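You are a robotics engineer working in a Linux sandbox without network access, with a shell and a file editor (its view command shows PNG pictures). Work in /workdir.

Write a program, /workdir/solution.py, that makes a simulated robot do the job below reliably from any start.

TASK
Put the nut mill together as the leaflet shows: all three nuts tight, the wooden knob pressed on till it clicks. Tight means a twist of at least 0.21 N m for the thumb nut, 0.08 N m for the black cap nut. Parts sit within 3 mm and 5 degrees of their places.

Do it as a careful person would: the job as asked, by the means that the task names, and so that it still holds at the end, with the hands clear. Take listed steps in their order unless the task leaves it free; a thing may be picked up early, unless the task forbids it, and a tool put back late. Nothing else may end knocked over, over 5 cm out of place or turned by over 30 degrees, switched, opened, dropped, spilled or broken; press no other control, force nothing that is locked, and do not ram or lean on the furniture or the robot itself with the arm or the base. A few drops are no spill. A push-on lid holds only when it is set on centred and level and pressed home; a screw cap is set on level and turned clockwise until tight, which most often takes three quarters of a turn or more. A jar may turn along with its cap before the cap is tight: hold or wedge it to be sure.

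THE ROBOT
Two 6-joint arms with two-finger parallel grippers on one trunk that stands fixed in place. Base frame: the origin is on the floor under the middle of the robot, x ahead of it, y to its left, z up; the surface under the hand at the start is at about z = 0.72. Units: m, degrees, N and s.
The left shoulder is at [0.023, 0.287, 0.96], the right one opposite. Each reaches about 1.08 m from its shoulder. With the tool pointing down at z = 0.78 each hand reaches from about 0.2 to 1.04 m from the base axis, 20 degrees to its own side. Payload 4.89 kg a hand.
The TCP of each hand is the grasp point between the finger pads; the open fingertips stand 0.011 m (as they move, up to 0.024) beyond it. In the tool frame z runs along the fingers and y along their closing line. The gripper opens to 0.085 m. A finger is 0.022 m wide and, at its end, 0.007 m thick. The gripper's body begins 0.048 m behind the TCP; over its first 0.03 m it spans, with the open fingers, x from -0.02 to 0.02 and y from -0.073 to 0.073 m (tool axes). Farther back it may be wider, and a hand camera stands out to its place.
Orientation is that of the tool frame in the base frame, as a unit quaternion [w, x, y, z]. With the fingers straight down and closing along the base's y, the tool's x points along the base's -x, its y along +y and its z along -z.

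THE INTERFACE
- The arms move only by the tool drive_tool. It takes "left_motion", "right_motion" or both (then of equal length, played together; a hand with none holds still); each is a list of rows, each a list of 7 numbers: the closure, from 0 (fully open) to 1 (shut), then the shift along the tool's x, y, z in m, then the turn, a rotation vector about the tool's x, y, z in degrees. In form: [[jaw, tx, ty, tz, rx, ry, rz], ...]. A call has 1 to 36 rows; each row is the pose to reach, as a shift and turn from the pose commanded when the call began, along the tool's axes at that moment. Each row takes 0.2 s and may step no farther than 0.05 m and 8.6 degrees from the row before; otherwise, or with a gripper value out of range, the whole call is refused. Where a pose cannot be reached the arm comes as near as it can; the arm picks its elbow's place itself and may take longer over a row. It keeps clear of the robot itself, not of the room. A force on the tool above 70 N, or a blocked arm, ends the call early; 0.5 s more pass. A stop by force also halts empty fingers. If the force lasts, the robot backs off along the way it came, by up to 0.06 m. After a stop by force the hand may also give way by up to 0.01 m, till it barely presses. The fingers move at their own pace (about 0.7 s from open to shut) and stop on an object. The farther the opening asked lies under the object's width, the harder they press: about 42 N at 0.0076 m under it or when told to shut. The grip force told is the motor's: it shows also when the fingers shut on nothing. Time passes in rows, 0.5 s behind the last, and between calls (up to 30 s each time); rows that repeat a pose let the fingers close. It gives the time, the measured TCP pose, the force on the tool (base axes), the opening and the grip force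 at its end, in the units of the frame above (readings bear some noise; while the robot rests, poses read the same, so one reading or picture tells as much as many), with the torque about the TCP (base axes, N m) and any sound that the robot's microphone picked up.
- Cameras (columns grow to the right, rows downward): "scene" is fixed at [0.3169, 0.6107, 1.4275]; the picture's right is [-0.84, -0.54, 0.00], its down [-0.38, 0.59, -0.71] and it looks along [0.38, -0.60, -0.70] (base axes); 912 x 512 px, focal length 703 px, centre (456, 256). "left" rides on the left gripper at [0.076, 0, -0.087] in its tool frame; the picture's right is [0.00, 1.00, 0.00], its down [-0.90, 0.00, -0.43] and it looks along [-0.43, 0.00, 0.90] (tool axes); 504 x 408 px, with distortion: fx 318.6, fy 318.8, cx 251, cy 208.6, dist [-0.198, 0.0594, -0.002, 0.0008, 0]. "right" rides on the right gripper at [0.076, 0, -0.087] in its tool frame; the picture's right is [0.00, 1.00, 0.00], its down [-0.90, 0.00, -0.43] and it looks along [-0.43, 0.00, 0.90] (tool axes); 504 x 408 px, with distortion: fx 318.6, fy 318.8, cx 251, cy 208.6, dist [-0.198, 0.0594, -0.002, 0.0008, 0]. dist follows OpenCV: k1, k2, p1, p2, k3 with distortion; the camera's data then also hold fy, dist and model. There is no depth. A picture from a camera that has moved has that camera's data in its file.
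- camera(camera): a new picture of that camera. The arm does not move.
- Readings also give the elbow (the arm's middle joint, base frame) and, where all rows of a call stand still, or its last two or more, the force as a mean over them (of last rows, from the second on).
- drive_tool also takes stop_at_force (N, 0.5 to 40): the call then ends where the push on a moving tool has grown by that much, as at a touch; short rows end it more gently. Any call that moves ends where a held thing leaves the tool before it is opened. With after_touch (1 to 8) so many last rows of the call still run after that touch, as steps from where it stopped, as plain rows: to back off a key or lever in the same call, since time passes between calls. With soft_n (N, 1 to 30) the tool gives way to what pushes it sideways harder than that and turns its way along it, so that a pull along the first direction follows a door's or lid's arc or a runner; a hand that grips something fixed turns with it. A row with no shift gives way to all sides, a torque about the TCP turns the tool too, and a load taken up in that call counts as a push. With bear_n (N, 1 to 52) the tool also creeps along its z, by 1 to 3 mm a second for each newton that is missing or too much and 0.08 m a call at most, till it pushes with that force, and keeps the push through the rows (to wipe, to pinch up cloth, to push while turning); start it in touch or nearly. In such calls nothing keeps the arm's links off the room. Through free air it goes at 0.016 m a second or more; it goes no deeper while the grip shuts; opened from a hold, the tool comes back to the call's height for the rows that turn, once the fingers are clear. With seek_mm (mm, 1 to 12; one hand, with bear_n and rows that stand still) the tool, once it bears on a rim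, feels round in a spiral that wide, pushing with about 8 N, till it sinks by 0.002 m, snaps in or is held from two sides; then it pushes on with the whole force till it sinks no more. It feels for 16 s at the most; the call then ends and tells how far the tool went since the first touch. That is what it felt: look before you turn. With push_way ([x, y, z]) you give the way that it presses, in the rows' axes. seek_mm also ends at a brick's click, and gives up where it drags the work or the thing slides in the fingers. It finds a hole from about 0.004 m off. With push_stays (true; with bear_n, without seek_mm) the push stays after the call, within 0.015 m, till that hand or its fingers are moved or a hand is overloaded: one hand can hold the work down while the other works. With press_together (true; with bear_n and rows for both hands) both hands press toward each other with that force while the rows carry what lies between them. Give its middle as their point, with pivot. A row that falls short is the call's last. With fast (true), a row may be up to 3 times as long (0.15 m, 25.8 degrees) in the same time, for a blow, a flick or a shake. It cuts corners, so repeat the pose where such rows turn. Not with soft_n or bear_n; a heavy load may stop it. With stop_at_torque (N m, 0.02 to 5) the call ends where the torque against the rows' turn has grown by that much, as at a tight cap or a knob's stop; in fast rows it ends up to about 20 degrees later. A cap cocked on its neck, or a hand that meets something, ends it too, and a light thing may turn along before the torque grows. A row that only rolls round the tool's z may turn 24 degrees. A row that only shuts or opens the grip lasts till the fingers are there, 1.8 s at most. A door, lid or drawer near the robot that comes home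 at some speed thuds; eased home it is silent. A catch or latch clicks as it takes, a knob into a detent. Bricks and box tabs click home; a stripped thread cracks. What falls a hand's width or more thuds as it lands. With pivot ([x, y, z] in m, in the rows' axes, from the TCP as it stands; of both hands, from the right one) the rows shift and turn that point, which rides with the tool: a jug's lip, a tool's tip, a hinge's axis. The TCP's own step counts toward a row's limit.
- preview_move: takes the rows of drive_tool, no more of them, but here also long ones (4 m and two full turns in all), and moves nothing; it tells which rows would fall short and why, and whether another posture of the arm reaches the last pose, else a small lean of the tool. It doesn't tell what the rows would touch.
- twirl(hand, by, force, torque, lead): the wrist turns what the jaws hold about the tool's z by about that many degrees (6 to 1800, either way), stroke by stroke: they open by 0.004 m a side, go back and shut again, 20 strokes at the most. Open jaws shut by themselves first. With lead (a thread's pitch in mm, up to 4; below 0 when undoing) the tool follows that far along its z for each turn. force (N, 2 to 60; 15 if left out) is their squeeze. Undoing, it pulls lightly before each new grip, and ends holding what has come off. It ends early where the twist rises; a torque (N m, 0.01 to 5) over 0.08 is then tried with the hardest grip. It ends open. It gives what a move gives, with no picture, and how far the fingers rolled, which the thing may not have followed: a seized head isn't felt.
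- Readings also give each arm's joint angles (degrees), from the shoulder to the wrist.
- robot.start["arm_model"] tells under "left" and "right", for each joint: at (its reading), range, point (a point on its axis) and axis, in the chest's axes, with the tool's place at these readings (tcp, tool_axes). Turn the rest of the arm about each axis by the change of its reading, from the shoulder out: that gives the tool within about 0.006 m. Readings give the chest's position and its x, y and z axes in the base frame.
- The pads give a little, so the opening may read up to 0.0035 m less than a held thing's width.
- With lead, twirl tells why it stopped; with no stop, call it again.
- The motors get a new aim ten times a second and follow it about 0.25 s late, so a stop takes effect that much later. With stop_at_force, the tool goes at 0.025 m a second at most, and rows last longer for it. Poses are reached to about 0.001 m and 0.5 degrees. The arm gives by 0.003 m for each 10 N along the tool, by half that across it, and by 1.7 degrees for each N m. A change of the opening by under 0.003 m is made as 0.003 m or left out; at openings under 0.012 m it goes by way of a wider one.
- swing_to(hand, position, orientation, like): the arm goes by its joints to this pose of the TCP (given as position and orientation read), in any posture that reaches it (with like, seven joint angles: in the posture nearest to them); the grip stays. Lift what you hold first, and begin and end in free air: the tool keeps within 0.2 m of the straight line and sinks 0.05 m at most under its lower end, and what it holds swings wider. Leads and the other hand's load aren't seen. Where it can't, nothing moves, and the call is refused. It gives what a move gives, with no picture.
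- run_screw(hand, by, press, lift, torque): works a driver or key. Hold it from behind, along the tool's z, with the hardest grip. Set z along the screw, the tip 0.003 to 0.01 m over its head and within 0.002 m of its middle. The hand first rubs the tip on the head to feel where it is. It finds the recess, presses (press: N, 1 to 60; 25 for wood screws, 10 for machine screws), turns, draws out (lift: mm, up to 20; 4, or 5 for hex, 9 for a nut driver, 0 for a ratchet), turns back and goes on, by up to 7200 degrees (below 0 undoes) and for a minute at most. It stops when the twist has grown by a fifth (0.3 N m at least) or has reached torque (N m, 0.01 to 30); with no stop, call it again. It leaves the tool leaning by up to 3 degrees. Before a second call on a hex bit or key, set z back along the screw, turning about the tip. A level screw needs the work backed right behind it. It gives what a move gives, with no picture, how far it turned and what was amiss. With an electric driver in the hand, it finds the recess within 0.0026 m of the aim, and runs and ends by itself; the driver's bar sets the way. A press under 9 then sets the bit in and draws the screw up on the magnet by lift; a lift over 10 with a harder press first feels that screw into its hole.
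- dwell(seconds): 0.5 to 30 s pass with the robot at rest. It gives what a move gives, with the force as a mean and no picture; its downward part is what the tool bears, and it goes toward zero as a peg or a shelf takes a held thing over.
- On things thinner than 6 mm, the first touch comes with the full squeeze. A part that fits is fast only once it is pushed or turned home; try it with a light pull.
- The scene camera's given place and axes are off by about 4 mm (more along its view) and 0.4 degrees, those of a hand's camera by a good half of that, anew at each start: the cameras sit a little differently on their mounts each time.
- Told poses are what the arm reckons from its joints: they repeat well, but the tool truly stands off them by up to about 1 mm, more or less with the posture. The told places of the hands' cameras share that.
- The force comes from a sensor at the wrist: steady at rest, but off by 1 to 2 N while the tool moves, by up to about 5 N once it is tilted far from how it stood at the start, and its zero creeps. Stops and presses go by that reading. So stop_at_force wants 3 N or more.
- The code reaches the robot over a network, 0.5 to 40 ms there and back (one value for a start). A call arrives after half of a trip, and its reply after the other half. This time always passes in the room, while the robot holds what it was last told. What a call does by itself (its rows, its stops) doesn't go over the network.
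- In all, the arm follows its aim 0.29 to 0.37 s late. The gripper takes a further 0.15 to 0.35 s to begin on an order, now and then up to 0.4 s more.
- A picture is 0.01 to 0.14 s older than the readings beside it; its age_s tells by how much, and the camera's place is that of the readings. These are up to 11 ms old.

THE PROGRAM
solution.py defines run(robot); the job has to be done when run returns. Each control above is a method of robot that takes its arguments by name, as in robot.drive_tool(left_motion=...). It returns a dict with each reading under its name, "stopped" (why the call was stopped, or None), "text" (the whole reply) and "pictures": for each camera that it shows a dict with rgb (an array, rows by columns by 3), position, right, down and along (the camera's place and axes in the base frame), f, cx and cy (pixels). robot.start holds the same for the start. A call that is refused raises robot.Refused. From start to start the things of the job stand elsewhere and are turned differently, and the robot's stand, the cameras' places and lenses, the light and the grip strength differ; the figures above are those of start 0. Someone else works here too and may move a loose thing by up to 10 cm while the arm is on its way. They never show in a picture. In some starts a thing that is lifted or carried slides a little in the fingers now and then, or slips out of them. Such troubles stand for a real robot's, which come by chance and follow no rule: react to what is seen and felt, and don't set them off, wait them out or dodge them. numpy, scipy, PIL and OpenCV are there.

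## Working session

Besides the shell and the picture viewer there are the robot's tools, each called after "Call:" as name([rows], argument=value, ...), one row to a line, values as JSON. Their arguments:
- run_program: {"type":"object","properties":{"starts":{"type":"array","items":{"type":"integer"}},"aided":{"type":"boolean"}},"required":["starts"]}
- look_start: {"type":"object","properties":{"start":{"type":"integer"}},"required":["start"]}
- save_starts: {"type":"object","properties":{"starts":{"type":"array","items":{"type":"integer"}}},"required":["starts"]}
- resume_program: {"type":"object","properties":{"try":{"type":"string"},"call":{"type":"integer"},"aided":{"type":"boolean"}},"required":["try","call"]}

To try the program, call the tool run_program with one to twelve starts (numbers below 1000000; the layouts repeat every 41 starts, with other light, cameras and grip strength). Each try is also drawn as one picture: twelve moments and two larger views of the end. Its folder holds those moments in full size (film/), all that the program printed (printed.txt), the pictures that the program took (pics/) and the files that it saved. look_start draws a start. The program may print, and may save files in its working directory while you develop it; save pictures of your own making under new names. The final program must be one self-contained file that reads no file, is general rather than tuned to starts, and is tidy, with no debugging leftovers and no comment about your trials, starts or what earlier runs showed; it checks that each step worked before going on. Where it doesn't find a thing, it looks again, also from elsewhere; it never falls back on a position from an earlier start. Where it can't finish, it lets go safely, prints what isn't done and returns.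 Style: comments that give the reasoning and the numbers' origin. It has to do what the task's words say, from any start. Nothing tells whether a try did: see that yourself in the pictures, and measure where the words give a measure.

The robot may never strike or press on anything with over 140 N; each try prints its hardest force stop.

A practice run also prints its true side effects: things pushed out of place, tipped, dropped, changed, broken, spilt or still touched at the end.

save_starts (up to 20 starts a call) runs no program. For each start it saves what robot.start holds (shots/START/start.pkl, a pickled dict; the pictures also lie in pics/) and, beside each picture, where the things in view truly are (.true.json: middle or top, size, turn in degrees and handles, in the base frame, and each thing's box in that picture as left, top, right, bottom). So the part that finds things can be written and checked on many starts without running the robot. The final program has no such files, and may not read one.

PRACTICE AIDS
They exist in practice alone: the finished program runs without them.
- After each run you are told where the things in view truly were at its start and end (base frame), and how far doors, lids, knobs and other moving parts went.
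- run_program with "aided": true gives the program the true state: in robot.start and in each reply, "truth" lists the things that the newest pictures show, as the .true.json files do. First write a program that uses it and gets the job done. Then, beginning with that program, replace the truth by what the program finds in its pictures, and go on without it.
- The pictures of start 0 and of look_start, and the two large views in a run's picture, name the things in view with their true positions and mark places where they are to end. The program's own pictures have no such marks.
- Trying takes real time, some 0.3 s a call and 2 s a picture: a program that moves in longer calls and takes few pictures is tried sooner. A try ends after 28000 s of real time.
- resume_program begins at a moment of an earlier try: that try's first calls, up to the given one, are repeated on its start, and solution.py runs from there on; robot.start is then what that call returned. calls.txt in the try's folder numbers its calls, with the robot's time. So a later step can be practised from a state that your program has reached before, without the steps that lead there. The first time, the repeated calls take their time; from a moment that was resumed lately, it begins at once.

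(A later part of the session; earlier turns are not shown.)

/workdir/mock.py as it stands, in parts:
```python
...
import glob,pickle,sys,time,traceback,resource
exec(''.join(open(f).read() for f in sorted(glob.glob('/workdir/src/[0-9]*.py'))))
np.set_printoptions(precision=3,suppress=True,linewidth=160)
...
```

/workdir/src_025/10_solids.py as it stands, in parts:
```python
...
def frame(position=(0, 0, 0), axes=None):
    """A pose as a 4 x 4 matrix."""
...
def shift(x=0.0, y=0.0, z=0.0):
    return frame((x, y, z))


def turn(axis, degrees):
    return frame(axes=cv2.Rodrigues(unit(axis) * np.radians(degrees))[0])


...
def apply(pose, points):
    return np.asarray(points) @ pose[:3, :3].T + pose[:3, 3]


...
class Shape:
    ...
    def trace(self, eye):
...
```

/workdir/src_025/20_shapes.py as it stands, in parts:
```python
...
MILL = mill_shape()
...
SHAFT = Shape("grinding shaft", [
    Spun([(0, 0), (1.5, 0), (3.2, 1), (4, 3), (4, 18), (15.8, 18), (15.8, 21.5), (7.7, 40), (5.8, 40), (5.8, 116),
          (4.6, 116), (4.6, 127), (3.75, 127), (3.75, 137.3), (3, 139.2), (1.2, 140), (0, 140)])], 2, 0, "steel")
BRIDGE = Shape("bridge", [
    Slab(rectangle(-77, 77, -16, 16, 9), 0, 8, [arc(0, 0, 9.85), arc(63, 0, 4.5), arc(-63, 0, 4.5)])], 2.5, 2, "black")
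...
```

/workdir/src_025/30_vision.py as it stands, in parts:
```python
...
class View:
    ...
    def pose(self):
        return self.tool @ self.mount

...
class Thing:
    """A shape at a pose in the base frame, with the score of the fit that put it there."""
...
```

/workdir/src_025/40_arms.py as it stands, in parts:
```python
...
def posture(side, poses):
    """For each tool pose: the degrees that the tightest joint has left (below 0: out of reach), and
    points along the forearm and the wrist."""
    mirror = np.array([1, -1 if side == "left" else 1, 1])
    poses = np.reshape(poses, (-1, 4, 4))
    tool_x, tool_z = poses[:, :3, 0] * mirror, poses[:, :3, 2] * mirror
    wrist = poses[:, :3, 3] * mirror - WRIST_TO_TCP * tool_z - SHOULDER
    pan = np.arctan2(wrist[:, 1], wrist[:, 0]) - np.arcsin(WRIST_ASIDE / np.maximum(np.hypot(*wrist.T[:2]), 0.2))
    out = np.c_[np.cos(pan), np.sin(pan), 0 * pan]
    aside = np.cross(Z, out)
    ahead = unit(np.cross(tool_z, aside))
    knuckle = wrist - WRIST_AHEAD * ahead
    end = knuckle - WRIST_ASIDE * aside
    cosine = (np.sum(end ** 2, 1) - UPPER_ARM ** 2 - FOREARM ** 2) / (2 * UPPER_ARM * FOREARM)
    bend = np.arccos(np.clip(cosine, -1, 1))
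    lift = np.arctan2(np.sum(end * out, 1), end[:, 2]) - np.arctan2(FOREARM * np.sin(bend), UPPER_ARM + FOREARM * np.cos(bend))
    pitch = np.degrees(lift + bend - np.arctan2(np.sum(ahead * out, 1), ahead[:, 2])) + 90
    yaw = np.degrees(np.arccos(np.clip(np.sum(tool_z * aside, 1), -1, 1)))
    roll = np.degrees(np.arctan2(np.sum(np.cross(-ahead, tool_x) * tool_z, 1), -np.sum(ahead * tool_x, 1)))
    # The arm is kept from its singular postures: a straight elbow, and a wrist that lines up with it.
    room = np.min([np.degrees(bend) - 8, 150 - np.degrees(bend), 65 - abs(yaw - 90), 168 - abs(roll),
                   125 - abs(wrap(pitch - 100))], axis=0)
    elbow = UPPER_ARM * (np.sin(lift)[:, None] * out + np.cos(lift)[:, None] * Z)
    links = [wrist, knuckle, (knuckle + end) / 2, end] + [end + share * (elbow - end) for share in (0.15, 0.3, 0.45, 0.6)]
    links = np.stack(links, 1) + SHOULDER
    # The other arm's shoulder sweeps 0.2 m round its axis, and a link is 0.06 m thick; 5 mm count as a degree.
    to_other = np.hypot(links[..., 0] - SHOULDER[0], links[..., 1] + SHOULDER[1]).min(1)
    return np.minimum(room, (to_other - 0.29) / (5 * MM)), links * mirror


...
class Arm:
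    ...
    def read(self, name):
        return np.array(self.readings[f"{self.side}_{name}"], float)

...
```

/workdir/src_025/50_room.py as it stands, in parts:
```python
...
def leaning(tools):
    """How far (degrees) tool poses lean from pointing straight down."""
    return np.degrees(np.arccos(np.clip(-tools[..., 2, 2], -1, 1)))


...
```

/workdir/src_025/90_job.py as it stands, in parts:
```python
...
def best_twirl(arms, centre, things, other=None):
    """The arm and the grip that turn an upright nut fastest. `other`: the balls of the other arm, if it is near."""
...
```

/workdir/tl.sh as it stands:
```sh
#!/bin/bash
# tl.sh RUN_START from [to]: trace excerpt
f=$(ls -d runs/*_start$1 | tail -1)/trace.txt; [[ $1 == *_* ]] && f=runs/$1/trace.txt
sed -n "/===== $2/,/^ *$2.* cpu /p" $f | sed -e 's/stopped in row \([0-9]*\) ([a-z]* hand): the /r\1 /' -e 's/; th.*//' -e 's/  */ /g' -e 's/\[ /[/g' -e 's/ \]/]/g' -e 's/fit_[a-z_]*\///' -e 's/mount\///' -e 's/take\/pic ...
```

```bash
cd /workdir && cat > t81.py <<'E'
import glob
exec(''.join(open(f).read() for f in sorted(glob.glob('/workdir/src/[0-9]*.py'))).replace("    # The arm is kept from its singular","    global JJ; JJ=np.c_[np.degrees(pan),np.degrees(lift),np.degrees(bend),pitch,yaw,roll]\n    # The arm is kept from its singular"))
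np.set_printoptions(precision=1,suppress=True,linewidth=160)
class A: pass
arms=[A(),A()]; arms[0].side='right'; arms[1].side='left'
mill=Thing(MILL,shift(.836,-.069,.72)@turn(Z,11))
br=Thing(BRIDGE,mill.pose@shift(z=.146))
c=apply(mill.pose,(.063,0,.154))
t=best_twirl(arms,c,[mill,br,Thing(SHAFT,mill.pose@shift(z=.061))])
print(t.arm.side,t.span,t.step,leaning(t.grip))
P=np.array([frame(c)@turn(Z,-a)@t.grip for a in range(0,t.span+1,10)])
r=posture(t.arm.side,P)[0]; print(np.c_[JJ,r])
E
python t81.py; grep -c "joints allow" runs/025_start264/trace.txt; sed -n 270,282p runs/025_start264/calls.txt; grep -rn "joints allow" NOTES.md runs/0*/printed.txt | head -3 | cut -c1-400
```

```text
right 100 8 15.00000000016503
[[ 11.7  58.6  40.6 109.3  78.9 -47.3  32.6]
 [ 12.3  57.5  43.2 112.7  80.9 -36.7  35.2]
 [ 13.   56.8  44.9 115.2  83.3 -26.2  36.9]
 [ 13.8  56.5  45.8 116.7  85.9 -15.7  37.8]
 [ 14.6  56.5  46.  117.4  88.6  -5.2  38. ]
 [ 15.4  56.8  45.3 117.   91.4   5.2  37.3]
 [ 16.2  57.5  43.8 115.8  94.1  15.7  35.8]
 [ 17.   58.6  41.5 113.5  96.7  26.2  33.5]
 [ 17.6  60.1  38.3 110.3  99.1  36.7  30.3]
 [ 18.2  62.   34.  106.1 101.1  47.2  26. ]
 [ 18.7  64.5  28.4 100.9 102.8  57.8  20.4]]
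0
270 669.3 s drive_tool
271 670.2 s drive_tool
272 671.0 s drive_tool
273 672.0 s drive_tool
274 672.9 s drive_tool
275 673.8 s drive_tool
276 674.9 s drive_tool
277 677.0 s drive_tool
278 680.2 s drive_tool
279 681.7 s drive_tool
280 683.7 s drive_tool
281 685.4 s drive_tool
282 687.1 s drive_tool
runs/004_start1/printed.txt:20:left joints allow a turn about the tool's z of: [180.0, -160.0]
runs/004_start1/printed.txt:22:chest axes: [[1.0, 0.0, -0.0001], [0.0, 1.0, 0.0], [0.0001, 0.0, 1.0]] dict_keys(['stopped', 'text', 't', 'left_position', 'left_orientation', 'left_contact_force', 'left_moment', 'left_finger_gap', 'left_grasp_force', 'left_joint angles', 'left_elbow', 'left hand out of reach, approached as far as the arm can', 'right_position', 'right_orientation', 'right_contact_f
runs/011_start5/printed.txt:72:right joints allow a turn about the tool's z of: [170.0, -170.0]
```

```bash
cd /workdir && cat > t82.py <<'E'
# largest lag between aim and pose after plain moves, for every run of a batch
import glob,re,sys,numpy as np
for f in sorted(glob.glob('runs/%s_start*/trace.txt'%sys.argv[1])):
    big=[]
    for l in open(f):
        m=re.match(r' *([\d.]+) ([lr]) \[(.*?)\] off \[(.*?)\] ([\d.]+)d F \[(.*?)\] Mz (\S+) gap (\S+) (\S+)(.*)',l)
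        if m and 'STOP' not in l and not any(k in m[9] for k in('press','slide','put_down','fit_knob','push_drawer')):
            o=np.linalg.norm(np.array(m[4].split(),float))
            if o>2.6: big.append('%s:%.1f:%s'%(m[1],o,'/'.join(m[9].split('/')[-2:])))
    print(f.split('/')[1],len(big),' '.join(big[:7]))
E
for b in 025 024 021; do python t82.py $b | cut -c1-260; done
```

```text
025_start249 0 
025_start261 3 427.7:2.6:let_go/set_jaws 730.6:3.1:let_go/set_jaws 777.6:3.1:let_go/set_jaws
025_start262 9 221.4:3.4:let_go/set_jaws 259.0:2.7:let_go/set_jaws 508.1:2.8:tighten/back_off 539.8:2.9:let_go/set_jaws 695.4:2.6:let_go/set_jaws 701.1:2.9:park/go 731.2:2.7:let_go/set_jaws
025_start263 4 220.0:2.7:let_go/set_jaws 254.8:2.7:let_go/set_jaws 489.2:3.1:tighten/back_off 1012.6:3.3:park/go
025_start264 38 286.9:2.8:pick/go 484.7:2.7:let_go/set_jaws 649.8:4.2:tighten/turn_to 654.0:2.8:stroke/turn_to 654.8:2.9:stroke/turn_to 659.7:2.7:stroke/turn_to 661.2:2.7:release/set_jaws
025_start265 3 269.1:2.9:let_go/set_jaws 858.2:2.8:let_go/set_jaws 991.7:7.6:park/go
025_start266 5 249.0:2.9:let_go/set_jaws 250.5:7.1:let_go/back_off 340.6:3.0:let_go/set_jaws 820.5:2.7:park/go 964.5:5.1:let_go/back_off
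025_start269 8 188.9:3.3:park/go 227.9:2.8:let_go/set_jaws 267.3:3.6:let_go/set_jaws 435.8:3.0:let_go/set_jaws 542.6:3.0:tighten/back_off 862.3:4.0:park/go 1211.1:4.1:park/go
025_start270 3 283.9:2.7:let_go/set_jaws 377.5:2.7:park/go 828.6:3.2:let_go/set_jaws
025_start271 7 321.1:2.7:let_go/set_jaws 369.3:2.8:park/go 413.6:2.6:let_go/set_jaws 489.6:2.7:let_go/set_jaws 621.5:2.7:let_go/set_jaws 759.1:3.3:let_go/set_jaws 882.6:2.9:let_go/set_jaws
025_start272 2 747.3:2.7:let_go/set_jaws 1038.2:3.5:park/go
025_start275 1 232.9:2.8:let_go/set_jaws
024_start213 8 267.4:2.8:let_go/set_jaws 482.9:2.9:let_go/set_jaws 689.7:6.5:park/go 844.4:3.2:stroke/turn_to 845.3:2.9:stroke/turn_to 860.0:5.7:park/go 906.8:2.8:let_go/set_jaws
024_start214 8 233.2:3.6:let_go/set_jaws 275.9:2.8:let_go/set_jaws 338.1:2.6:let_go/set_jaws 384.1:2.9:let_go/set_jaws 679.6:4.6:tighten/back_off 831.2:3.3:park/go 877.9:3.2:let_go/set_jaws
024_start218 4 240.2:3.8:let_go/set_jaws 663.7:3.2:let_go/set_jaws 1035.9:4.9:let_go/back_off 1038.0:2.8:find_crank/look_at
024_start232 0 
024_start233 7 278.9:2.7:park/go 315.3:2.9:let_go/set_jaws 776.6:3.6:tighten/turn_to 812.4:2.8:stroke/turn_to 850.7:3.0:close_views/look_at 1083.2:2.7:let_go/set_jaws 1400.8:4.2:park/go
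024_start234 13 303.8:3.1:let_go/set_jaws 344.9:3.2:let_go/set_jaws 393.3:3.2:let_go/set_jaws 818.2:49.4:pick/go 819.1:60.0:recover/back_off 826.3:3.8:park/go 862.7:50.4:pick/go
024_start235 5 248.4:2.8:let_go/set_jaws 289.0:2.7:let_go/set_jaws 338.7:2.9:let_go/set_jaws 523.3:4.4:tighten/back_off 712.2:2.6:let_go/set_jaws
024_start237 2 1050.2:2.9:stroke/turn_to 1410.1:3.4:park/go
024_start238 8 358.8:2.9:let_go/set_jaws 459.5:2.7:park/go 648.6:2.9:park/go 711.9:2.8:stroke/turn_to 712.7:2.8:stroke/turn_to 714.3:3.0:release/set_jaws 722.7:3.1:stroke/turn_to
024_start239 7 310.2:3.4:let_go/set_jaws 680.3:3.8:tighten/back_off 701.7:2.6:pick/go 825.8:4.0:park/go 868.1:3.0:let_go/set_jaws 904.8:2.8:let_go/set_jaws 1068.1:3.0:park/go
024_start240 4 311.9:2.9:let_go/set_jaws 351.7:2.6:let_go/set_jaws 823.8:2.9:park/go 1136.1:4.0:fit_cap/back_off
024_start241 3 257.6:3.3:let_go/set_jaws 299.1:2.6:let_go/set_jaws 1194.6:2.8:park/go
021_start104 3 213.7:2.7:park/go 239.3:2.9:pick/go 329.6:3.2:let_go/set_jaws
021_start111 0 
021_start120 4 324.6:2.6:park/go 356.6:3.2:let_go/set_jaws 417.9:2.8:let_go/set_jaws 1096.5:3.2:park/go
021_start121 3 258.4:2.8:close_views/look_at 611.7:3.1:pick/go 874.7:2.7:let_go/set_jaws
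021_start82 4 354.0:3.0:park/go 712.4:2.6:let_go/set_jaws 826.8:3.3:park/go 893.4:2.8:let_go/set_jaws
021_start85 3 359.1:3.3:let_go/set_jaws 846.3:3.4:park/go 895.7:3.4:park/go
021_start88 4 315.4:3.0:let_go/set_jaws 377.1:4.2:let_go/set_jaws 787.3:3.8:tighten/back_off 790.9:3.0:close_views/look_at
021_start89 1 1378.4:3.0:park/go
021_start92 5 264.6:3.6:let_go/set_jaws 306.1:3.6:let_go/set_jaws 613.3:2.9:tighten/turn_to 700.1:2.8:tighten/back_off 1115.8:4.1:park/go
021_start96 13 246.1:3.5:let_go/set_jaws 285.5:2.7:let_go/set_jaws 468.3:2.7:stroke/turn_to 532.1:3.6:tighten/back_off 535.6:2.7:close_views/look_at 590.0:3.0:stroke/turn_to 603.5:3.0:stroke/turn_to
```

```bash
cd /workdir && ./tl.sh 264 "first thumb nut" 130 | awk '$1>=859 && $1<=944' | sed 's/tighten\///' 
```

```text
 859.9 r [59.2 4.8 182.7] off [-0.4 0.5 0.4] 0.2d F [0.3 0. 0.8] Mz 0.02 gap 37.7 stroke/release/set_jaws 
 863.1 r [61.2 -6.7 181.9] off [1.5 -1.1 -0.8] 0.4d F [1.2 0.2 0.5] Mz 0.04 gap 37.7 turn_to 
 864.6 r [59.9 -4.2 181.6] off [-1.2 1.4 -0.7] 0.2d F [-5.7 4.1 1.9] Mz 0.05 gap 28.4 grip/set_jaws 
 868.1 r [57.7 1.5 181.8] off [-0.9 -3.1 -0.5] 36.0d F [1.2 0.8 1.] Mz 0.00 gap 28.4 stroke/turn_to STOP r9 torque grew by
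 869.8 r [57.8 1.8 181.8] off [-0.1 0.6 -0.6] 0.2d F [-0.3 3.1 0.7] Mz 0.06 gap 28.4 stroke/turn_to 
 870.7 r [57.8 2. 181.8] off [-0.1 0.5 -0.6] 0.5d F [-0.2 2.4 -0.9] Mz 0.09 gap 28.4 stroke/turn_to 
 871.5 r [58. 2.4 181.8] off [-0.1 0.7 -0.6] 0.2d F [0.2 3.3 -0.5] Mz 0.06 gap 28.4 stroke/turn_to 
 872.4 r [58.1 2.7 181.8] off [-0.1 0.6 -0.6] 0.1d F [0.4 2.7 -2.1] Mz 0.10 gap 28.4 stroke/turn_to 
 873.2 r [58.1 2.9 181.8] off [-0.2 0.5 -0.6] 0.2d F [1.7 6. -2.3] Mz 0.10 gap 28.4 stroke/turn_to 
 874.1 r [58.2 3.2 181.8] off [-0.2 0.5 -0.6] 0.3d F [2.4 6.1 -2.1] Mz 0.11 gap 28.4 stroke/turn_to 
 874.9 r [58.3 3.6 181.7] off [-0.3 0.6 -0.7] 0.1d F [2.8 7.1 -2.6] Mz 0.10 gap 28.4 stroke/turn_to 
 875.8 r [58.7 3.4 181.8] off [0. 0.2 -0.5] 0.3d F [0.3 6.6 -3.4] Mz 0.10 gap 28.4 stroke/turn_to 
 876.9 r [59.7 3.7 181.8] off [0.4 -0.4 -0.5] 0.2d F [2.3 5.1 -4.2] Mz 0.12 gap 28.4 stroke/turn_to 
 879.4 r [59.7 3.7 181.1] off [0.4 -0.4 -1.2] 0.6d F [0.5 -0.3 0.7] Mz 0.03 gap 37.7 stroke/release/set_jaws 
 882.7 r [59.5 -7.4 185.6] off [-0. -2.3 2.9] 0.4d F [0.9 0.9 0.5] Mz 0.04 gap 37.7 turn_to 
 883.9 r [59. -7.2 185.7] off [-0.5 -1.1 1.6] 0.1d F [-1.3 1.9 0.8] Mz 0.06 gap 29.3 grip/set_jaws 
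 889.6 r [59.2 4.6 185.7] off [-0.3 0.3 3.4] 0.1d F [-3.2 1.2 5.8] Mz 0.06 gap 28.8 stroke/turn_to 
 891.2 r [59.2 4.5 185.6] off [-0.3 0.2 3.3] 0.1d F [0.2 -0.1 0.6] Mz 0.03 gap 37.9 stroke/release/set_jaws 
 894.5 r [60.3 -5.7 181.4] off [0.3 -0.4 -1.3] 0.3d F [1.2 1.3 1.7] Mz 0.05 gap 37.9 turn_to 
 895.8 r [60.2 -5.7 181.4] off [0. -0.2 -0.6] 0.3d F [0.1 1.5 2.2] Mz 0.07 gap 29.5 grip/set_jaws 
 899.1 r [57.7 1. 181.4] off [-0.8 -3.6 -0.9] 32.3d F [-1.2 -0.2 0.8] Mz 0.03 gap 29.5 stroke/turn_to STOP r10 torque grew
 900.8 r [57.7 1.3 181.4] off [0. -0.3 -1.] 0.5d F [0.4 -0.1 -0.8] Mz 0.09 gap 29.5 stroke/turn_to 
 901.7 r [58. 1.7 181.4] off [0.1 -0.1 -1.] 0.3d F [-0.1 0.6 -4.2] Mz 0.04 gap 29.5 stroke/turn_to 
 902.6 r [58.1 2. 181.4] off [0.1 -0.1 -1.] 0.3d F [0. 0. -4.2] Mz 0.05 gap 29.5 stroke/turn_to 
 903.5 r [58.3 2.7 181.6] off [0.1 0.2 -0.8] 0.2d F [-1.5 -1.2 -7.] Mz 0.09 gap 29.5 stroke/turn_to 
 904.6 r [58.6 2.9 181.8] off [0.3 0.2 -0.6] 0.2d F [-2.1 -0.5 -8.6] Mz 0.09 gap 29.3 stroke/turn_to 
 905.8 r [59.6 3.9 182.6] off [0.3 -0.3 0.3] 0.2d F [2.5 -1. -5.9] Mz 0.11 gap 28.8 stroke/turn_to 
 908.4 r [59.7 3.8 181.7] off [0.4 -0.3 -0.6] 0.2d F [-0.2 -0.5 0.3] Mz 0.06 gap 37.7 stroke/release/set_jaws 
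 911.6 r [59.8 -4.5 185.4] off [-0.5 0.6 2.7] 0.4d F [0.7 -0.1 1.2] Mz 0.04 gap 37.9 turn_to 
 913.1 r [60.2 -5.1 185.4] off [0.3 -0.2 1.4] 0.3d F [3.6 -0.3 1.5] Mz 0.04 gap 29.5 grip/set_jaws 
 916.9 r [58.5 1.9 185.4] off [-0.2 -2.5 3.1] 21.8d F [1. -1.3 2.2] Mz -0.01 gap 29.5 stroke/turn_to STOP r11 torque grew 
 917.7 r [58.7 2. 185.4] off [0.6 -0.4 3.] 0.5d F [4.5 0.1 6.5] Mz 0.02 gap 29.5 stroke/turn_to 
 918.6 r [59. 2.6 185.2] off [0.7 -0.1 2.8] 0.3d F [3.3 -1.2 6.5] Mz 0.06 gap 29.3 stroke/turn_to 
 919.4 r [59.3 2.7 185.2] off [0.8 -0.2 2.8] 0.4d F [2.6 -1.1 10.2] Mz 0.09 gap 29.3 stroke/turn_to 
 920.3 r [58.8 3.5 184.2] off [0. 0. 1.9] 0.1d F [3.8 -1.6 10.1] Mz 0.07 gap 28.4 stroke/turn_to 
 921.1 r [58.9 3.6 184.2] off [0. -0.1 1.9] 0.1d F [2.1 -1. 12.2] Mz 0.07 gap 28.4 stroke/turn_to 
 922.1 r [59.4 4.1 184.1] off [-0. -0.1 1.8] 0.1d F [2.5 -2.4 14.5] Mz 0.05 gap 28.4 stroke/turn_to 
 923.6 r [59.4 4.1 184.] off [-0. -0.1 1.7] 0.1d F [0.2 -0.6 0.7] Mz 0.04 gap 37.9 stroke/release/set_jaws 
 926.9 r [59.1 -3.6 177.3] off [-1.4 1.3 -5.4] 0.5d F [0.3 3.1 5.2] Mz -0.04 gap 37.9 turn_to 
 928.1 r [59.8 -6.5 178.5] off [1.5 -2.6 1.2] 0.4d F [3.1 -0.9 5.9] Mz 0.02 gap 28.8 grip/set_jaws 
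 930.5 r [57.2 -0. 179.] off [-1. -4.7 -3.3] 42.5d F [0.5 -0.5 0.2] Mz -0.01 gap 28.8 stroke/turn_to STOP r9 torque grew b
 931.4 r [57.2 0.3 179.] off [-0.4 -0.3 -3.4] 0.5d F [-0.9 -2.2 -4.9] Mz 0.08 gap 28.8 stroke/turn_to 
 932.2 r [57.3 0.8 178.9] off [-0.3 -0.1 -3.5] 0.5d F [-1.2 -2.2 -9.1] Mz 0.08 gap 28.8 stroke/turn_to 
 933.1 r [57.3 1.1 179.] off [-0.4 -0.2 -3.4] 0.3d F [-1.1 -1.8 -13.7] Mz 0.04 gap 28.8 stroke/turn_to 
 933.9 r [57.3 1.2 178.8] off [-0.4 -0.4 -3.6] 0.3d F [-2.1 -2.3 -16.9] Mz 0.06 gap 28.8 stroke/turn_to 
 934.8 r [57.4 1.6 178.8] off [-0.4 -0.3 -3.6] 0.4d F [-4.2 -1.9 -19.] Mz 0.07 gap 28.8 stroke/turn_to 
 936.6 r [60. 4.5 179.4] off [0.5 0.4 -2.9] 0.6d F [-2.7 -3. -20.9] Mz 0.07 gap 28.8 stroke/turn_to 
 939.2 r [60.3 4.5 179.2] off [0.8 0.5 -3.1] 0.7d F [0.4 -0.9 0.9] Mz 0.06 gap 37.7 stroke/release/set_jaws 
 942.4 r [60.4 -5.5 192.9] off [0.4 -0.2 10.2] 1.1d F [0.6 0.2 1.8] Mz 0.04 gap 37.7 turn_to 
 943.9 r [60.6 -5. 195.] off [0. 0.5 2.1] 0.2d F [1.7 -0.5 5.1] Mz 0.08 gap 0.0 grip/set_jaws 
```

```bash
cd /workdir; awk '$1>=985 && $1<=1003' runs/025_start265/trace.txt | cut -c1-170 | grep " [lr] "; awk '$1>=245 && $1<=258' runs/025_start266/trace.txt | cut -c1-170 | grep " [lr] "
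```

```text
 985.6 l [  0.6  -0.  214.6] off [-0.1 -0.4  0.2] 1.0d F [0.1 0.2 0.4] Mz -0.02 gap 38.4 fit_cap/tighten/stroke/release/set_jaws  
 987.2 l [  0.2  -0.1 274.8] off [-0.2  0.6  0.3] 1.0d F [ 0.1 -0.3 -0.1] Mz -0.01 gap 38.4 fit_cap/tighten/back_off  
 991.7 l [-546.  -292.5  279.8] off [ 6.2  4.  -2. ] 0.6d F [ 0.1 -0.2  0.7] Mz -0.01 gap 38.4 fit_cap/park/go  
 993.3 r [105.4 -97.9 221.7] off [-0.5  0.6  0.3] 0.1d F [2.  0.9 0.7] Mz 0.14 gap 0.0 fit_cap/back_off  
 994.6 l [-542.1 -298.6  282.2] off [0.1 0.  0.4] 0.1d F [0.5 0.1 0.4] Mz -0.01 gap 38.4 point_crank/find_crank/look_at/park/go  
 998.0 r [  6.6  -4.2 336.6] off [ 0.2  0.  -0.3] 0.2d F [ 0.9  0.8 -0.6] Mz -0.01 gap 0.0 point_crank/find_crank/look_at  
 999.8 r [  6.2  -4.5 337. ] off [-0.2  0.4  0.2] 0.1d F [ 0.7 -0.1 -0.5] Mz -0.02 gap 85.3 point_crank/find_crank/look_at/set_jaws  
 245.6 l [  0.2   0.7 111.8] off [-0.   0.4  2.8] 0.7d F [-3.2 -9.7 10.3] Mz -0.21 gap 56.1 mount/insert/slide  
 249.0 l [  0.2   0.7 111.9] off [-0.   0.4  2.9] 0.7d F [-0.6 -0.1  0. ] Mz 0.00 gap 69.6 mount/let_go/set_jaws  
 250.5 l [ -4.5   1.7 165.4] off [ 1.2  4.7 -5.2] 0.5d F [-0.2  0.2 -0.8] Mz 0.00 gap 69.6 mount/let_go/back_off  
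 254.5 l [-343.    67.4  153.1] off [ 0.3 -0.2  0.5] 0.2d F [-0.3 -0.1  0.4] Mz 0.01 gap 69.6 mount/locate/look_closely/close_views/look_at  
 255.7 l [-343.1   67.5  152.9] off [ 0.2 -0.   0.1] 0.1d F [-0.2 -0.2  0.3] Mz 0.01 gap 85.2 mount/locate/look_closely/close_views/look_at/set_jaws  
```

```bash
cd /workdir && ./tl.sh 269 "crank" 190 | head -42; ./tl.sh 263 "second thumb nut" 190 | head -24
```

```text
===== crank
 952.9 r [346.1 -20.8 144.8] off [0.4 -0.5 0.1] 0.1d F [-0.4 0.2 -0.4] Mz 0.01 gap 36.4 locate/look_closely/close_views/look_at 
 954.6 r [346. -20.9 144.9] off [0.1 -0.1 0.1] 0.1d F [-0.3 -0.1 -0.2] Mz 0.02 gap 85.2 locate/look_closely/close_views/look_at/set_jaws 
 957.3 r [252.5 -19.9 123.8] off [0.9 0.6 0.9] 0.4d F [-3.9 0.1 4.3] Mz 0.39 gap 85.2 locate/look_closely/close_views/look_at 
 settle crank [89, 90] score 0.48 [324.4 -11. 26.8] ERR [-0.2 0.9 -0.3] tilt 12/0
 961.4 r [-0.5 -0.7 262.6] off [-0.7 0.5 -0.4] 0.2d F [-0.5 -0.3 0.3] Mz 0.01 gap 22.4 square_shaft/go_to_easiest 
 fit mill body refit_mill [91] score 0.58 moved [0.1 0. 0.] 0.1d ERR [-0.4 0.2 0.1] tilt 0/0
 964.6 r [-0.1 -0.2 203.4] off [-0.2 0.1 0.4] 0.1d F [0.1 0.1 0.7] Mz 0.02 gap 22.4 square_shaft/close_in 
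 966.1 r [-0.1 -0.1 203.7] off [-0.1 0.1 0.7] 0.3d F [-0.2 0. 3.] Mz 0.02 gap 11.6 square_shaft/set_jaws 
 966.9 r [-0.1 -0.1 203.7] off [-0.1 0.1 0.7] 0.3d F [-0.3 -0.1 3.] Mz 0.01 gap 11.6 square_shaft 
 968.2 r [-0.1 -0.1 202.6] off [-0. 0.1 -0.8] 0.4d F [-0.4 -0.3 0.3] Mz 0.01 gap 21.6 square_shaft/set_jaws 
 969.6 r [0.2 0.3 202.7] off [0.3 -0.2 -0.3] 0.2d F [-0.4 -0.5 0.2] Mz -0.01 gap 21.6 square_shaft/close_in 
 971.1 r [0.2 0.3 202.8] off [0.3 -0.2 -0.2] 0.2d F [-0.3 -0.6 0.4] Mz 0.00 gap 11.6 square_shaft/set_jaws 
 972.8 r [0.1 0.4 202.8] off [0.4 -0.1 -0.2] 0.1d F [-0.3 -0.2 0.] Mz 0.00 gap 11.6 square_shaft 
 974.0 r [0.1 0.4 202.8] off [0.2 -0. -0.1] 0.1d F [-0.7 -0.1 0.2] Mz 0.01 gap 22.0 square_shaft/set_jaws 
TROUBLE the shaft's square can't be felt square_shaft
 975.5 r [0.8 0.3 262.3] off [-0.1 -0.7 -0.5] 0.0d F [-0.6 0. 0.] Mz 0.00 gap 22.0 recover/back_off 
 977.2 r [71.8 -3. 293.5] off [-0.3 -0.5 0.5] 0.1d F [-0.2 0.1 -0.1] Mz -0.01 gap 22.0 check_mill/look_at 
 979.0 r [71.6 -3. 293.4] off [-0.1 -0. 0.1] 0.0d F [-0.5 0.2 0.] Mz -0.02 gap 85.2 check_mill/look_at/set_jaws 
 fit mill body refit_mill [92] score 0.35 moved [0.3 1.2 0.1] 0.0d ERR [-0.1 1.4 0.2] tilt 0/0
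 981.9 r [350.2 -15.8 143.4] off [-0.9 -0.1 -0.6] 0.1d F [-0.2 0.1 0.2] Mz -0.01 gap 85.2 locate/look_closely/close_views/look_at 
 984.6 r [270.2 -60.6 120.6] off [0. 0. 0.1] 0.2d F [-3.4 1.9 4.5] Mz 0.20 gap 85.2 locate/look_closely/close_views/look_at 
 settle crank [93, 94] score 0.51 [326.1 -10.8 28.] ERR [-0.4 0.4 1.] tilt 0/0
 988.6 r [-0.7 -0. 262.] off [0. 0.7 -1.] 0.3d F [-0.3 -0.1 0.8] Mz 0.02 gap 22.0 square_shaft/go_to_easiest 
 fit mill body refit_mill [95] score 0.56 moved [-0.5 -1.2 -0.] 0.1d ERR [-0.6 0.2 0.2] tilt 0/0
 991.8 r [-0.5 0.7 202.7] off [0.7 0.5 -0.3] 0.2d F [-0.3 -0.3 0.6] Mz -0.01 gap 22.0 square_shaft/close_in 
 993.0 r [-0.5 0.7 202.8] off [0.7 0.5 -0.2] 0.2d F [0. -0.3 0.7] Mz -0.01 gap 11.6 square_shaft/set_jaws 
 993.9 r [0.4 0.1 203.] off [0.1 -0.4 0.] 0.2d F [0.2 0.2 1.] Mz 0.01 gap 11.6 square_shaft 
 995.1 r [0.4 0.1 203.] off [0. -0.2 0.] 0.1d F [-0.3 -0.1 1.] Mz 0.00 gap 22.0 square_shaft/set_jaws 
 996.6 r [0.3 -0. 202.8] off [-0. -0.3 -0.2] 0.1d F [0. 0. 0.5] Mz -0.01 gap 22.0 square_shaft/close_in 
 997.9 r [0.3 -0. 202.8] off [-0. -0.3 -0.2] 0.1d F [-0.1 0.2 0.7] Mz -0.02 gap 8.5 square_shaft/set_jaws 
 999.6 r [-0.3 0.3 202.7] off [0.3 0.3 -0.3] 0.2d F [-0.6 -0.1 0.5] Mz 0.00 gap 8.5 square_shaft 
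1000.9 r [-0.3 0.3 202.7] off [0.1 0.2 -0.1] 0.1d F [-0.5 -0.1 0.2] Mz -0.01 gap 22.0 square_shaft/set_jaws 
1002.3 r [-0.4 0.5 262.6] off [0.4 0.1 -0.2] 0.1d F [0. -0.4 0.3] Mz -0.02 gap 22.0 square_shaft/back_off 
 PLAN crank right cost 0.8/0.3 width 26 lean 0 -> 0 grip [28. -0. 18.]
1007.5 r [312.7 -10.6 92.7] off [0.2 -0. 0.1] 0.2d F [-0.3 0.1 -0.3] Mz 0.00 gap 22.0 pick/go 
1008.8 r [312.4 -10.6 92.8] off [0.1 0.3 0.2] 0.1d F [-0.3 0.3 0.1] Mz -0.01 gap 38.0 pick/go/set_jaws 
 fit crank pick [96] score 0.59 moved [0.4 0.5 -0.] 0.0d ERR [-0. 0.9 1.] tilt 0/0
1012.2 r [311.5 -9.9 32.8] off [0.7 0.5 0.2] 0.2d F [-0.2 -0.3 0.4] Mz 0.00 gap 38.0 pick/close_in 
1013.4 r [311.5 -9.9 32.7] off [0.7 0.5 0.1] 0.1d F [-0.2 -0.4 0.9] Mz 0.00 gap 26.0 pick/set_jaws 
 load crank 97 score 0.43 moved [0.1 -0.3 -0.2] ERR [0.3 0.8 0.2] tilt 1/0
1019.1 r [28.1 -0.6 244.] off [-0.9 -0.5 0.9] 0.6d F [-0.5 -0.1 -0.8] Mz 0.01 gap 26.0 insert/carry/go 
===== second thumb nut
 494.2 l [-503.3 -268.4 280.2] off [1.9 0.9 -0.3] 0.5d F [0.2 -0.3 -0.2] Mz -0.01 gap 38.0 locate/look_closely/close_views/look_at/park/go 
 496.9 r [222.1 -162.3 87.2] off [-0. 0.2 -1.2] 0.1d F [-0.1 0.5 0.8] Mz 0.02 gap 42.1 locate/look_closely/close_views/look_at 
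 498.3 r [222.1 -162.4 87.4] off [-0.1 0.1 -0.4] 0.2d F [0. 0.1 0.3] Mz 0.02 gap 84.9 locate/look_closely/close_views/look_at/set_jaws 
 501.4 r [208.2 -115.5 74.2] off [-0. -0.4 0.4] 0.3d F [2.3 0. -0.3] Mz -0.09 gap 84.9 locate/look_closely/close_views/look_at 
 settle thumb nut [59, 60] score 0.52 [220.9 -157.9 14.8] ERR [0.4 0.4 -0.] tilt 0/0
 settle thumb nut [59, 60] score 0.52 [220.9 -157.9 14.8] ERR [0.4 0.4 -0.] tilt 0/0
 PLAN thumb nut left cost 0.8/0.8 width 30 lean 0 -> 0 grip [-0. 0. 27.4]
 505.6 r [397.7 -304.1 279.2] off [0.8 -0.8 -0.7] 0.3d F [-0.5 -0.1 -0.5] Mz 0.02 gap 84.9 pick/go/park/go 
 510.5 l [220.7 -158.6 93.7] off [-0.7 0.2 -1.] 0.4d F [0.2 0.5 -0.3] Mz 0.00 gap 38.0 pick/go 
 511.8 l [220.7 -158.6 93.7] off [-0.4 0.1 -0.5] 0.2d F [-0.1 0.3 0.] Mz 0.00 gap 42.1 pick/go/set_jaws 
 fit thumb nut pick [61] score 0.59 moved [0.2 -0.6 0.] 0.0d ERR [0.6 -0.2 -0.] tilt 0/0
 515.0 l [222.1 -157.3 35.4] off [0.4 -0.6 0.7] 0.2d F [0. -0.1 0.2] Mz -0.01 gap 42.1 pick/close_in 
 516.4 l [222.1 -157.3 35.4] off [0.4 -0.6 0.7] 0.2d F [-0.3 -0.2 0.] Mz -0.01 gap 0.0 pick/set_jaws 
TROUBLE the jaws missed the thumb nut pick
 518.1 l [221.9 -157.3 95.2] off [0.1 -0.1 0.1] 0.2d F [-0.2 0.2 -0.4] Mz -0.01 gap 0.0 recover/back_off 
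 523.0 l [-502.4 -270.8 279.2] off [-0.5 -0.1 -1.3] 0.4d F [0.4 -0.3 -0.2] Mz -0.01 gap 0.0 check_mill/look_at/park/go 
 526.4 r [-1.4 -73.5 292.2] off [-0.4 0.3 0.8] 0.2d F [-0.1 -0.8 0.3] Mz 0.02 gap 84.9 check_mill/look_at 
 fit mill body refit_mill [62] score 0.45 moved [0.1 0.6 0.1] 0.1d ERR [0.7 0.8 -0.3] tilt 0/0
 528.7 r [165.2 -126.4 250.1] off [0.5 -0.3 -0.2] 0.4d F [1.7 0. -0.7] Mz -0.05 gap 84.9 locate/guesses/review/overview/look_at 
 531.9 r [238.3 -252.2 239.9] off [0.1 -0.3 -0.] 0.2d F [-0.8 0.9 -0.3] Mz -0.02 gap 84.9 locate/guesses/review/overview/look_at 
 535.8 r [345.7 -169.6 190.8] off [-0.4 -0.3 -0.] 0.3d F [-1.2 1.6 0.1] Mz -0.18 gap 84.9 locate/guesses/review/overview/look_at 
 540.1 r [244.4 -85. 215.6] off [0.7 0.1 -0.1] 0.3d F [0. 0.8 -0.9] Mz 0.03 gap 84.9 locate/guesses/review/overview/look_at 
 545.0 r [257.5 -143.6 246.5] off [-0.1 -0.6 0.5] 0.3d F [1.2 0. -0.5] Mz -0.01 gap 84.9 locate/guesses/review/overview/look_at 
```

```bash
cd /workdir && ./tl.sh 270 "collar" 200 | grep -v "closely\|park" | head -70
```

```text
===== collar
 settle collar [95, 96] score 0.66 [429.4 77.4 9.7] ERR [0.2 0.2 -0.] tilt 27/29
 settle collar [95, 96] score 0.67 [429.4 77.3 9.7] ERR [0.2 0.2 -0.] tilt 27/29
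 PLAN collar right cost 2.4/1.0 width 24 lean 3 -> 30 grip [3.9 0. 24.7]
 843.6 r [432.2 77.7 87.8] off [0.2 -0.1 -0.3] 0.1d F [-1.4 -0.3 -0.5] Mz 0.01 gap 36.3 pick/go 
 fit collar pick [97] score 0.64 moved [0.2 0.1 0.] 0.0d ERR [0.4 0.3 -0.] tilt 27/29
 846.8 r [434.3 77.6 28.2] off [0.1 0.4 0.] 0.1d F [-1.4 -0.2 -0.1] Mz -0.01 gap 36.3 pick/close_in 
 848.1 r [434.3 77.6 28.2] off [0.1 0.4 0.] 0.1d F [-1.5 -0.1 -0.1] Mz 0.00 gap 23.5 pick/set_jaws 
 load collar 98 score 0.59 moved [-0. -0.3 -0.] ERR [-0.3 0.3 -0.] tilt 28/29
 855.0 r [-4.3 -0.7 248.1] off [0.5 0.3 -1.5] 0.1d F [-1.2 0.1 -1.5] Mz 0.08 gap 23.5 insert/carry/go 
 reload collar 99 score 0.49/0.69 moved [2.2 0.2 -2.8] 1.7d ERR [0.1 -0.9 3.] tilt 2/2
 fit mill body refit_mill [99] score 0.70 moved [0.1 -0.5 0.1] 0.0d ERR [0. -0.4 -0.5] tilt 0/0
 860.8 r [-5.1 -0.7 189.7] off [0.6 0.1 6.7] 0.3d F [-0.7 0.4 -0.1] Mz 0.09 gap 23.5 insert/slide STOP r24 force on the tool 
 874.7 r [-5.9 0.8 189.8] off [1.5 0.8 0.1] 1.5d F [-3.1 -0.6 0.5] Mz 0.09 gap 23.5 insert/slide/press STOP stopped in row 3 (right hand): it sank and bears again, or is held from two sides
 877.3 r [-5.1 -0.3 241.4] off [1. 0.2 0.6] 0.3d F [-1.2 0.1 -1.1] Mz 0.06 gap 23.5 insert/slide 
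 878.5 r [-5.5 -1.4 245.2] off [-0.1 0.6 -0.8] 0.2d F [-1.1 -0.1 -1.2] Mz 0.07 gap 23.5 insert/carry/go 
 reload collar 100 score 0.68/0.68 moved [-0. 0. -0.] 0.0d ERR [-0.3 -0.5 3.3] tilt 0/0
 fit mill body refit_mill [100] score 0.58 moved [-0.2 0.2 0.] 0.1d ERR [-0.2 -0.2 -0.5] tilt 0/0
 884.2 r [-4.5 -2. 189.5] off [-0.4 -0.3 6.6] 0.3d F [-1.7 0.5 0.9] Mz 0.12 gap 23.5 insert/slide STOP r23 force on the tool 
 888.5 r [-3.3 -3. 189.4] off [-1. -1.2 -0.1] 0.9d F [0.8 1.5 -0.6] Mz 0.07 gap 23.5 insert/slide/press STOP stopped in row 3 (right hand): it sank and bears again, or is held from two sides
 reload collar 101 score 0.60/0.65 moved [-0.1 -0. -0.1] 0.0d ERR [-0.4 -0.3 3.6] tilt 1/1
 891.6 r [-4.2 -2.4 241.5] off [-0.8 -0.6 0.7] 0.2d F [-1.3 0.8 -1.1] Mz 0.07 gap 23.5 insert/slide 
 892.9 r [-4.6 -2. 245.6] off [-0.7 -0.3 -0.3] 0.4d F [-1.3 0.5 -1.5] Mz 0.09 gap 23.5 insert/carry/go 
 reload collar 102 score 0.68/0.69 moved [0.1 0. 0.] 0.0d ERR [-0.1 -0.3 3.8] tilt 0/1
 fit mill body refit_mill [102] score 0.60 moved [0. -0.1 0.1] 0.0d ERR [-0.1 -0.3 -0.4] tilt 0/0
 898.5 r [-4.8 -0.7 189.8] off [0.2 -0.2 6.9] 0.4d F [-0.9 -0.1 0.3] Mz 0.09 gap 23.5 insert/slide STOP r23 force on the tool 
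 906.6 r [-2.5 -1.3 189.8] off [-0.6 -2.3 -0.] 0.5d F [-1.8 1. 0.3] Mz 0.12 gap 23.5 insert/slide/press STOP stopped in row 3 (right hand): it sank and bears again, or is held from two sides
 909.2 r [-4.5 -0.3 240.] off [0.6 -0.5 -0.7] 0.4d F [-1. -0.1 -1.6] Mz 0.10 gap 23.5 insert/slide 
TROUBLE the collar doesn't go in insert
 915.7 r [432.3 77.4 50.7] off [0.6 -0.7 0.4] 0.4d F [-1.2 -0.5 -0.1] Mz 0.00 gap 23.5 recover/put_back/put_down/carry/go 
 918.2 r [432.2 77.5 29.2] off [0.7 -0.6 6.9] 0.4d F [-1.4 -0.3 0.5] Mz 0.01 gap 23.5 recover/put_back/put_down STOP r10 force on the tool 
 919.4 r [432.1 76.5 28.9] off [-1. 0.1 -0.3] 0.5d F [-1.2 -1. -0.1] Mz 0.03 gap 35.6 recover/put_back/put_down/let_go/set_jaws 
 921.0 r [427.2 77.6 88.5] off [0.5 0.4 -0.4] 0.4d F [-0.8 -0.1 -1.3] Mz -0.03 gap 35.6 recover/put_back/put_down/let_go/back_off 
 924.2 r [74.6 7.1 297.6] off [-1.1 -0.9 1.5] 0.2d F [-1.8 -0.6 -0.1] Mz -0.06 gap 35.6 check_mill/look_at 
 926.0 r [74.9 7.2 297.5] off [-0.4 -0.8 0.7] 0.2d F [-1.7 -0.4 -0.5] Mz -0.04 gap 85.1 check_mill/look_at/set_jaws 
 fit mill body refit_mill [103] score 0.36 moved [0.2 0.8 0.] 0.0d ERR [0. 0.5 -0.4] tilt 0/0
 settle collar [104, 105] score 0.65 [429.3 76.3 9.5] ERR [0.2 -0. -0.] tilt 29/30
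 settle collar [104, 105] score 0.67 [429.3 76.3 9.6] ERR [0.1 -0. 0.1] tilt 29/30
 PLAN collar right cost 2.6/1.3 width 24 lean 14 -> 15 grip [-10.9 0. 23.4]
 941.2 r [441.1 75.3 119.1] off [-0.2 -0.1 -0.5] 0.2d F [-1.4 -0.1 -0.1] Mz -0.05 gap 36.7 pick/go 
 942.2 r [442.6 76.1 89.] off [0.1 0.3 0.6] 0.2d F [-1.6 -0.9 0.] Mz -0.06 gap 36.7 pick/go 
 fit collar pick [106] score 0.58 moved [0. -0.2 0.] 0.0d ERR [0.2 -0.2 0.1] tilt 29/30
 945.5 r [428.3 76.4 29.1] off [0. 0.1 -1.1] 0.2d F [-1.5 -0.5 0.5] Mz -0.06 gap 36.7 pick/close_in 
 946.9 r [428.5 76.3 30.3] off [-0.1 -0.1 0.1] 0.2d F [-1.4 -0.5 2.] Mz -0.05 gap 23.5 pick/set_jaws 
 load collar 107 score 0.54 moved [-0.4 0.1 -0.1] ERR [0.2 -0.6 0.1] tilt 29/30
 953.8 r [-11.2 0.5 247.8] off [0.7 -0. -0.6] 0.3d F [-1. -0.1 -0.5] Mz 0.03 gap 23.5 insert/carry/go 
 reload collar 108 score 0.60/0.63 moved [-0. 0. 0.1] 0.0d ERR [-0.5 -0.1 -0.4] tilt 0/2
 fit mill body refit_mill [108] score 0.37 moved [0.1 -1.1 0.] 0.1d ERR [0.1 -0.6 -0.3] tilt 0/0
 959.2 r [-11.3 0.5 187.1] off [0.7 0.1 1.7] 0.1d F [-2.2 -0.5 4.9] Mz 0.04 gap 23.5 insert/slide 
 960.4 r [-11.3 0.4 185.1] off [0.6 0.1 -0.3] 0.1d F [-1.1 -0.1 0.3] Mz 0.07 gap 35.6 let_go/set_jaws 
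 961.8 r [-26.9 -0.3 243.3] off [-0.3 0. 0.] 0.2d F [-0.6 0.3 -0.8] Mz 0.02 gap 35.6 let_go/back_off 
 fit mill body refit_mill [109] score 0.36 moved [0. 0.4 0.] 0.0d ERR [0.1 -0.2 -0.3] tilt 0/0
 best collar shown [109] score 0.54 moved [0.5 0.2 -0.5] 1.0d ERR [-0.5 0.2 -0.3] tilt 1/0
 collar cpu 7 rss 316 mounts 
```

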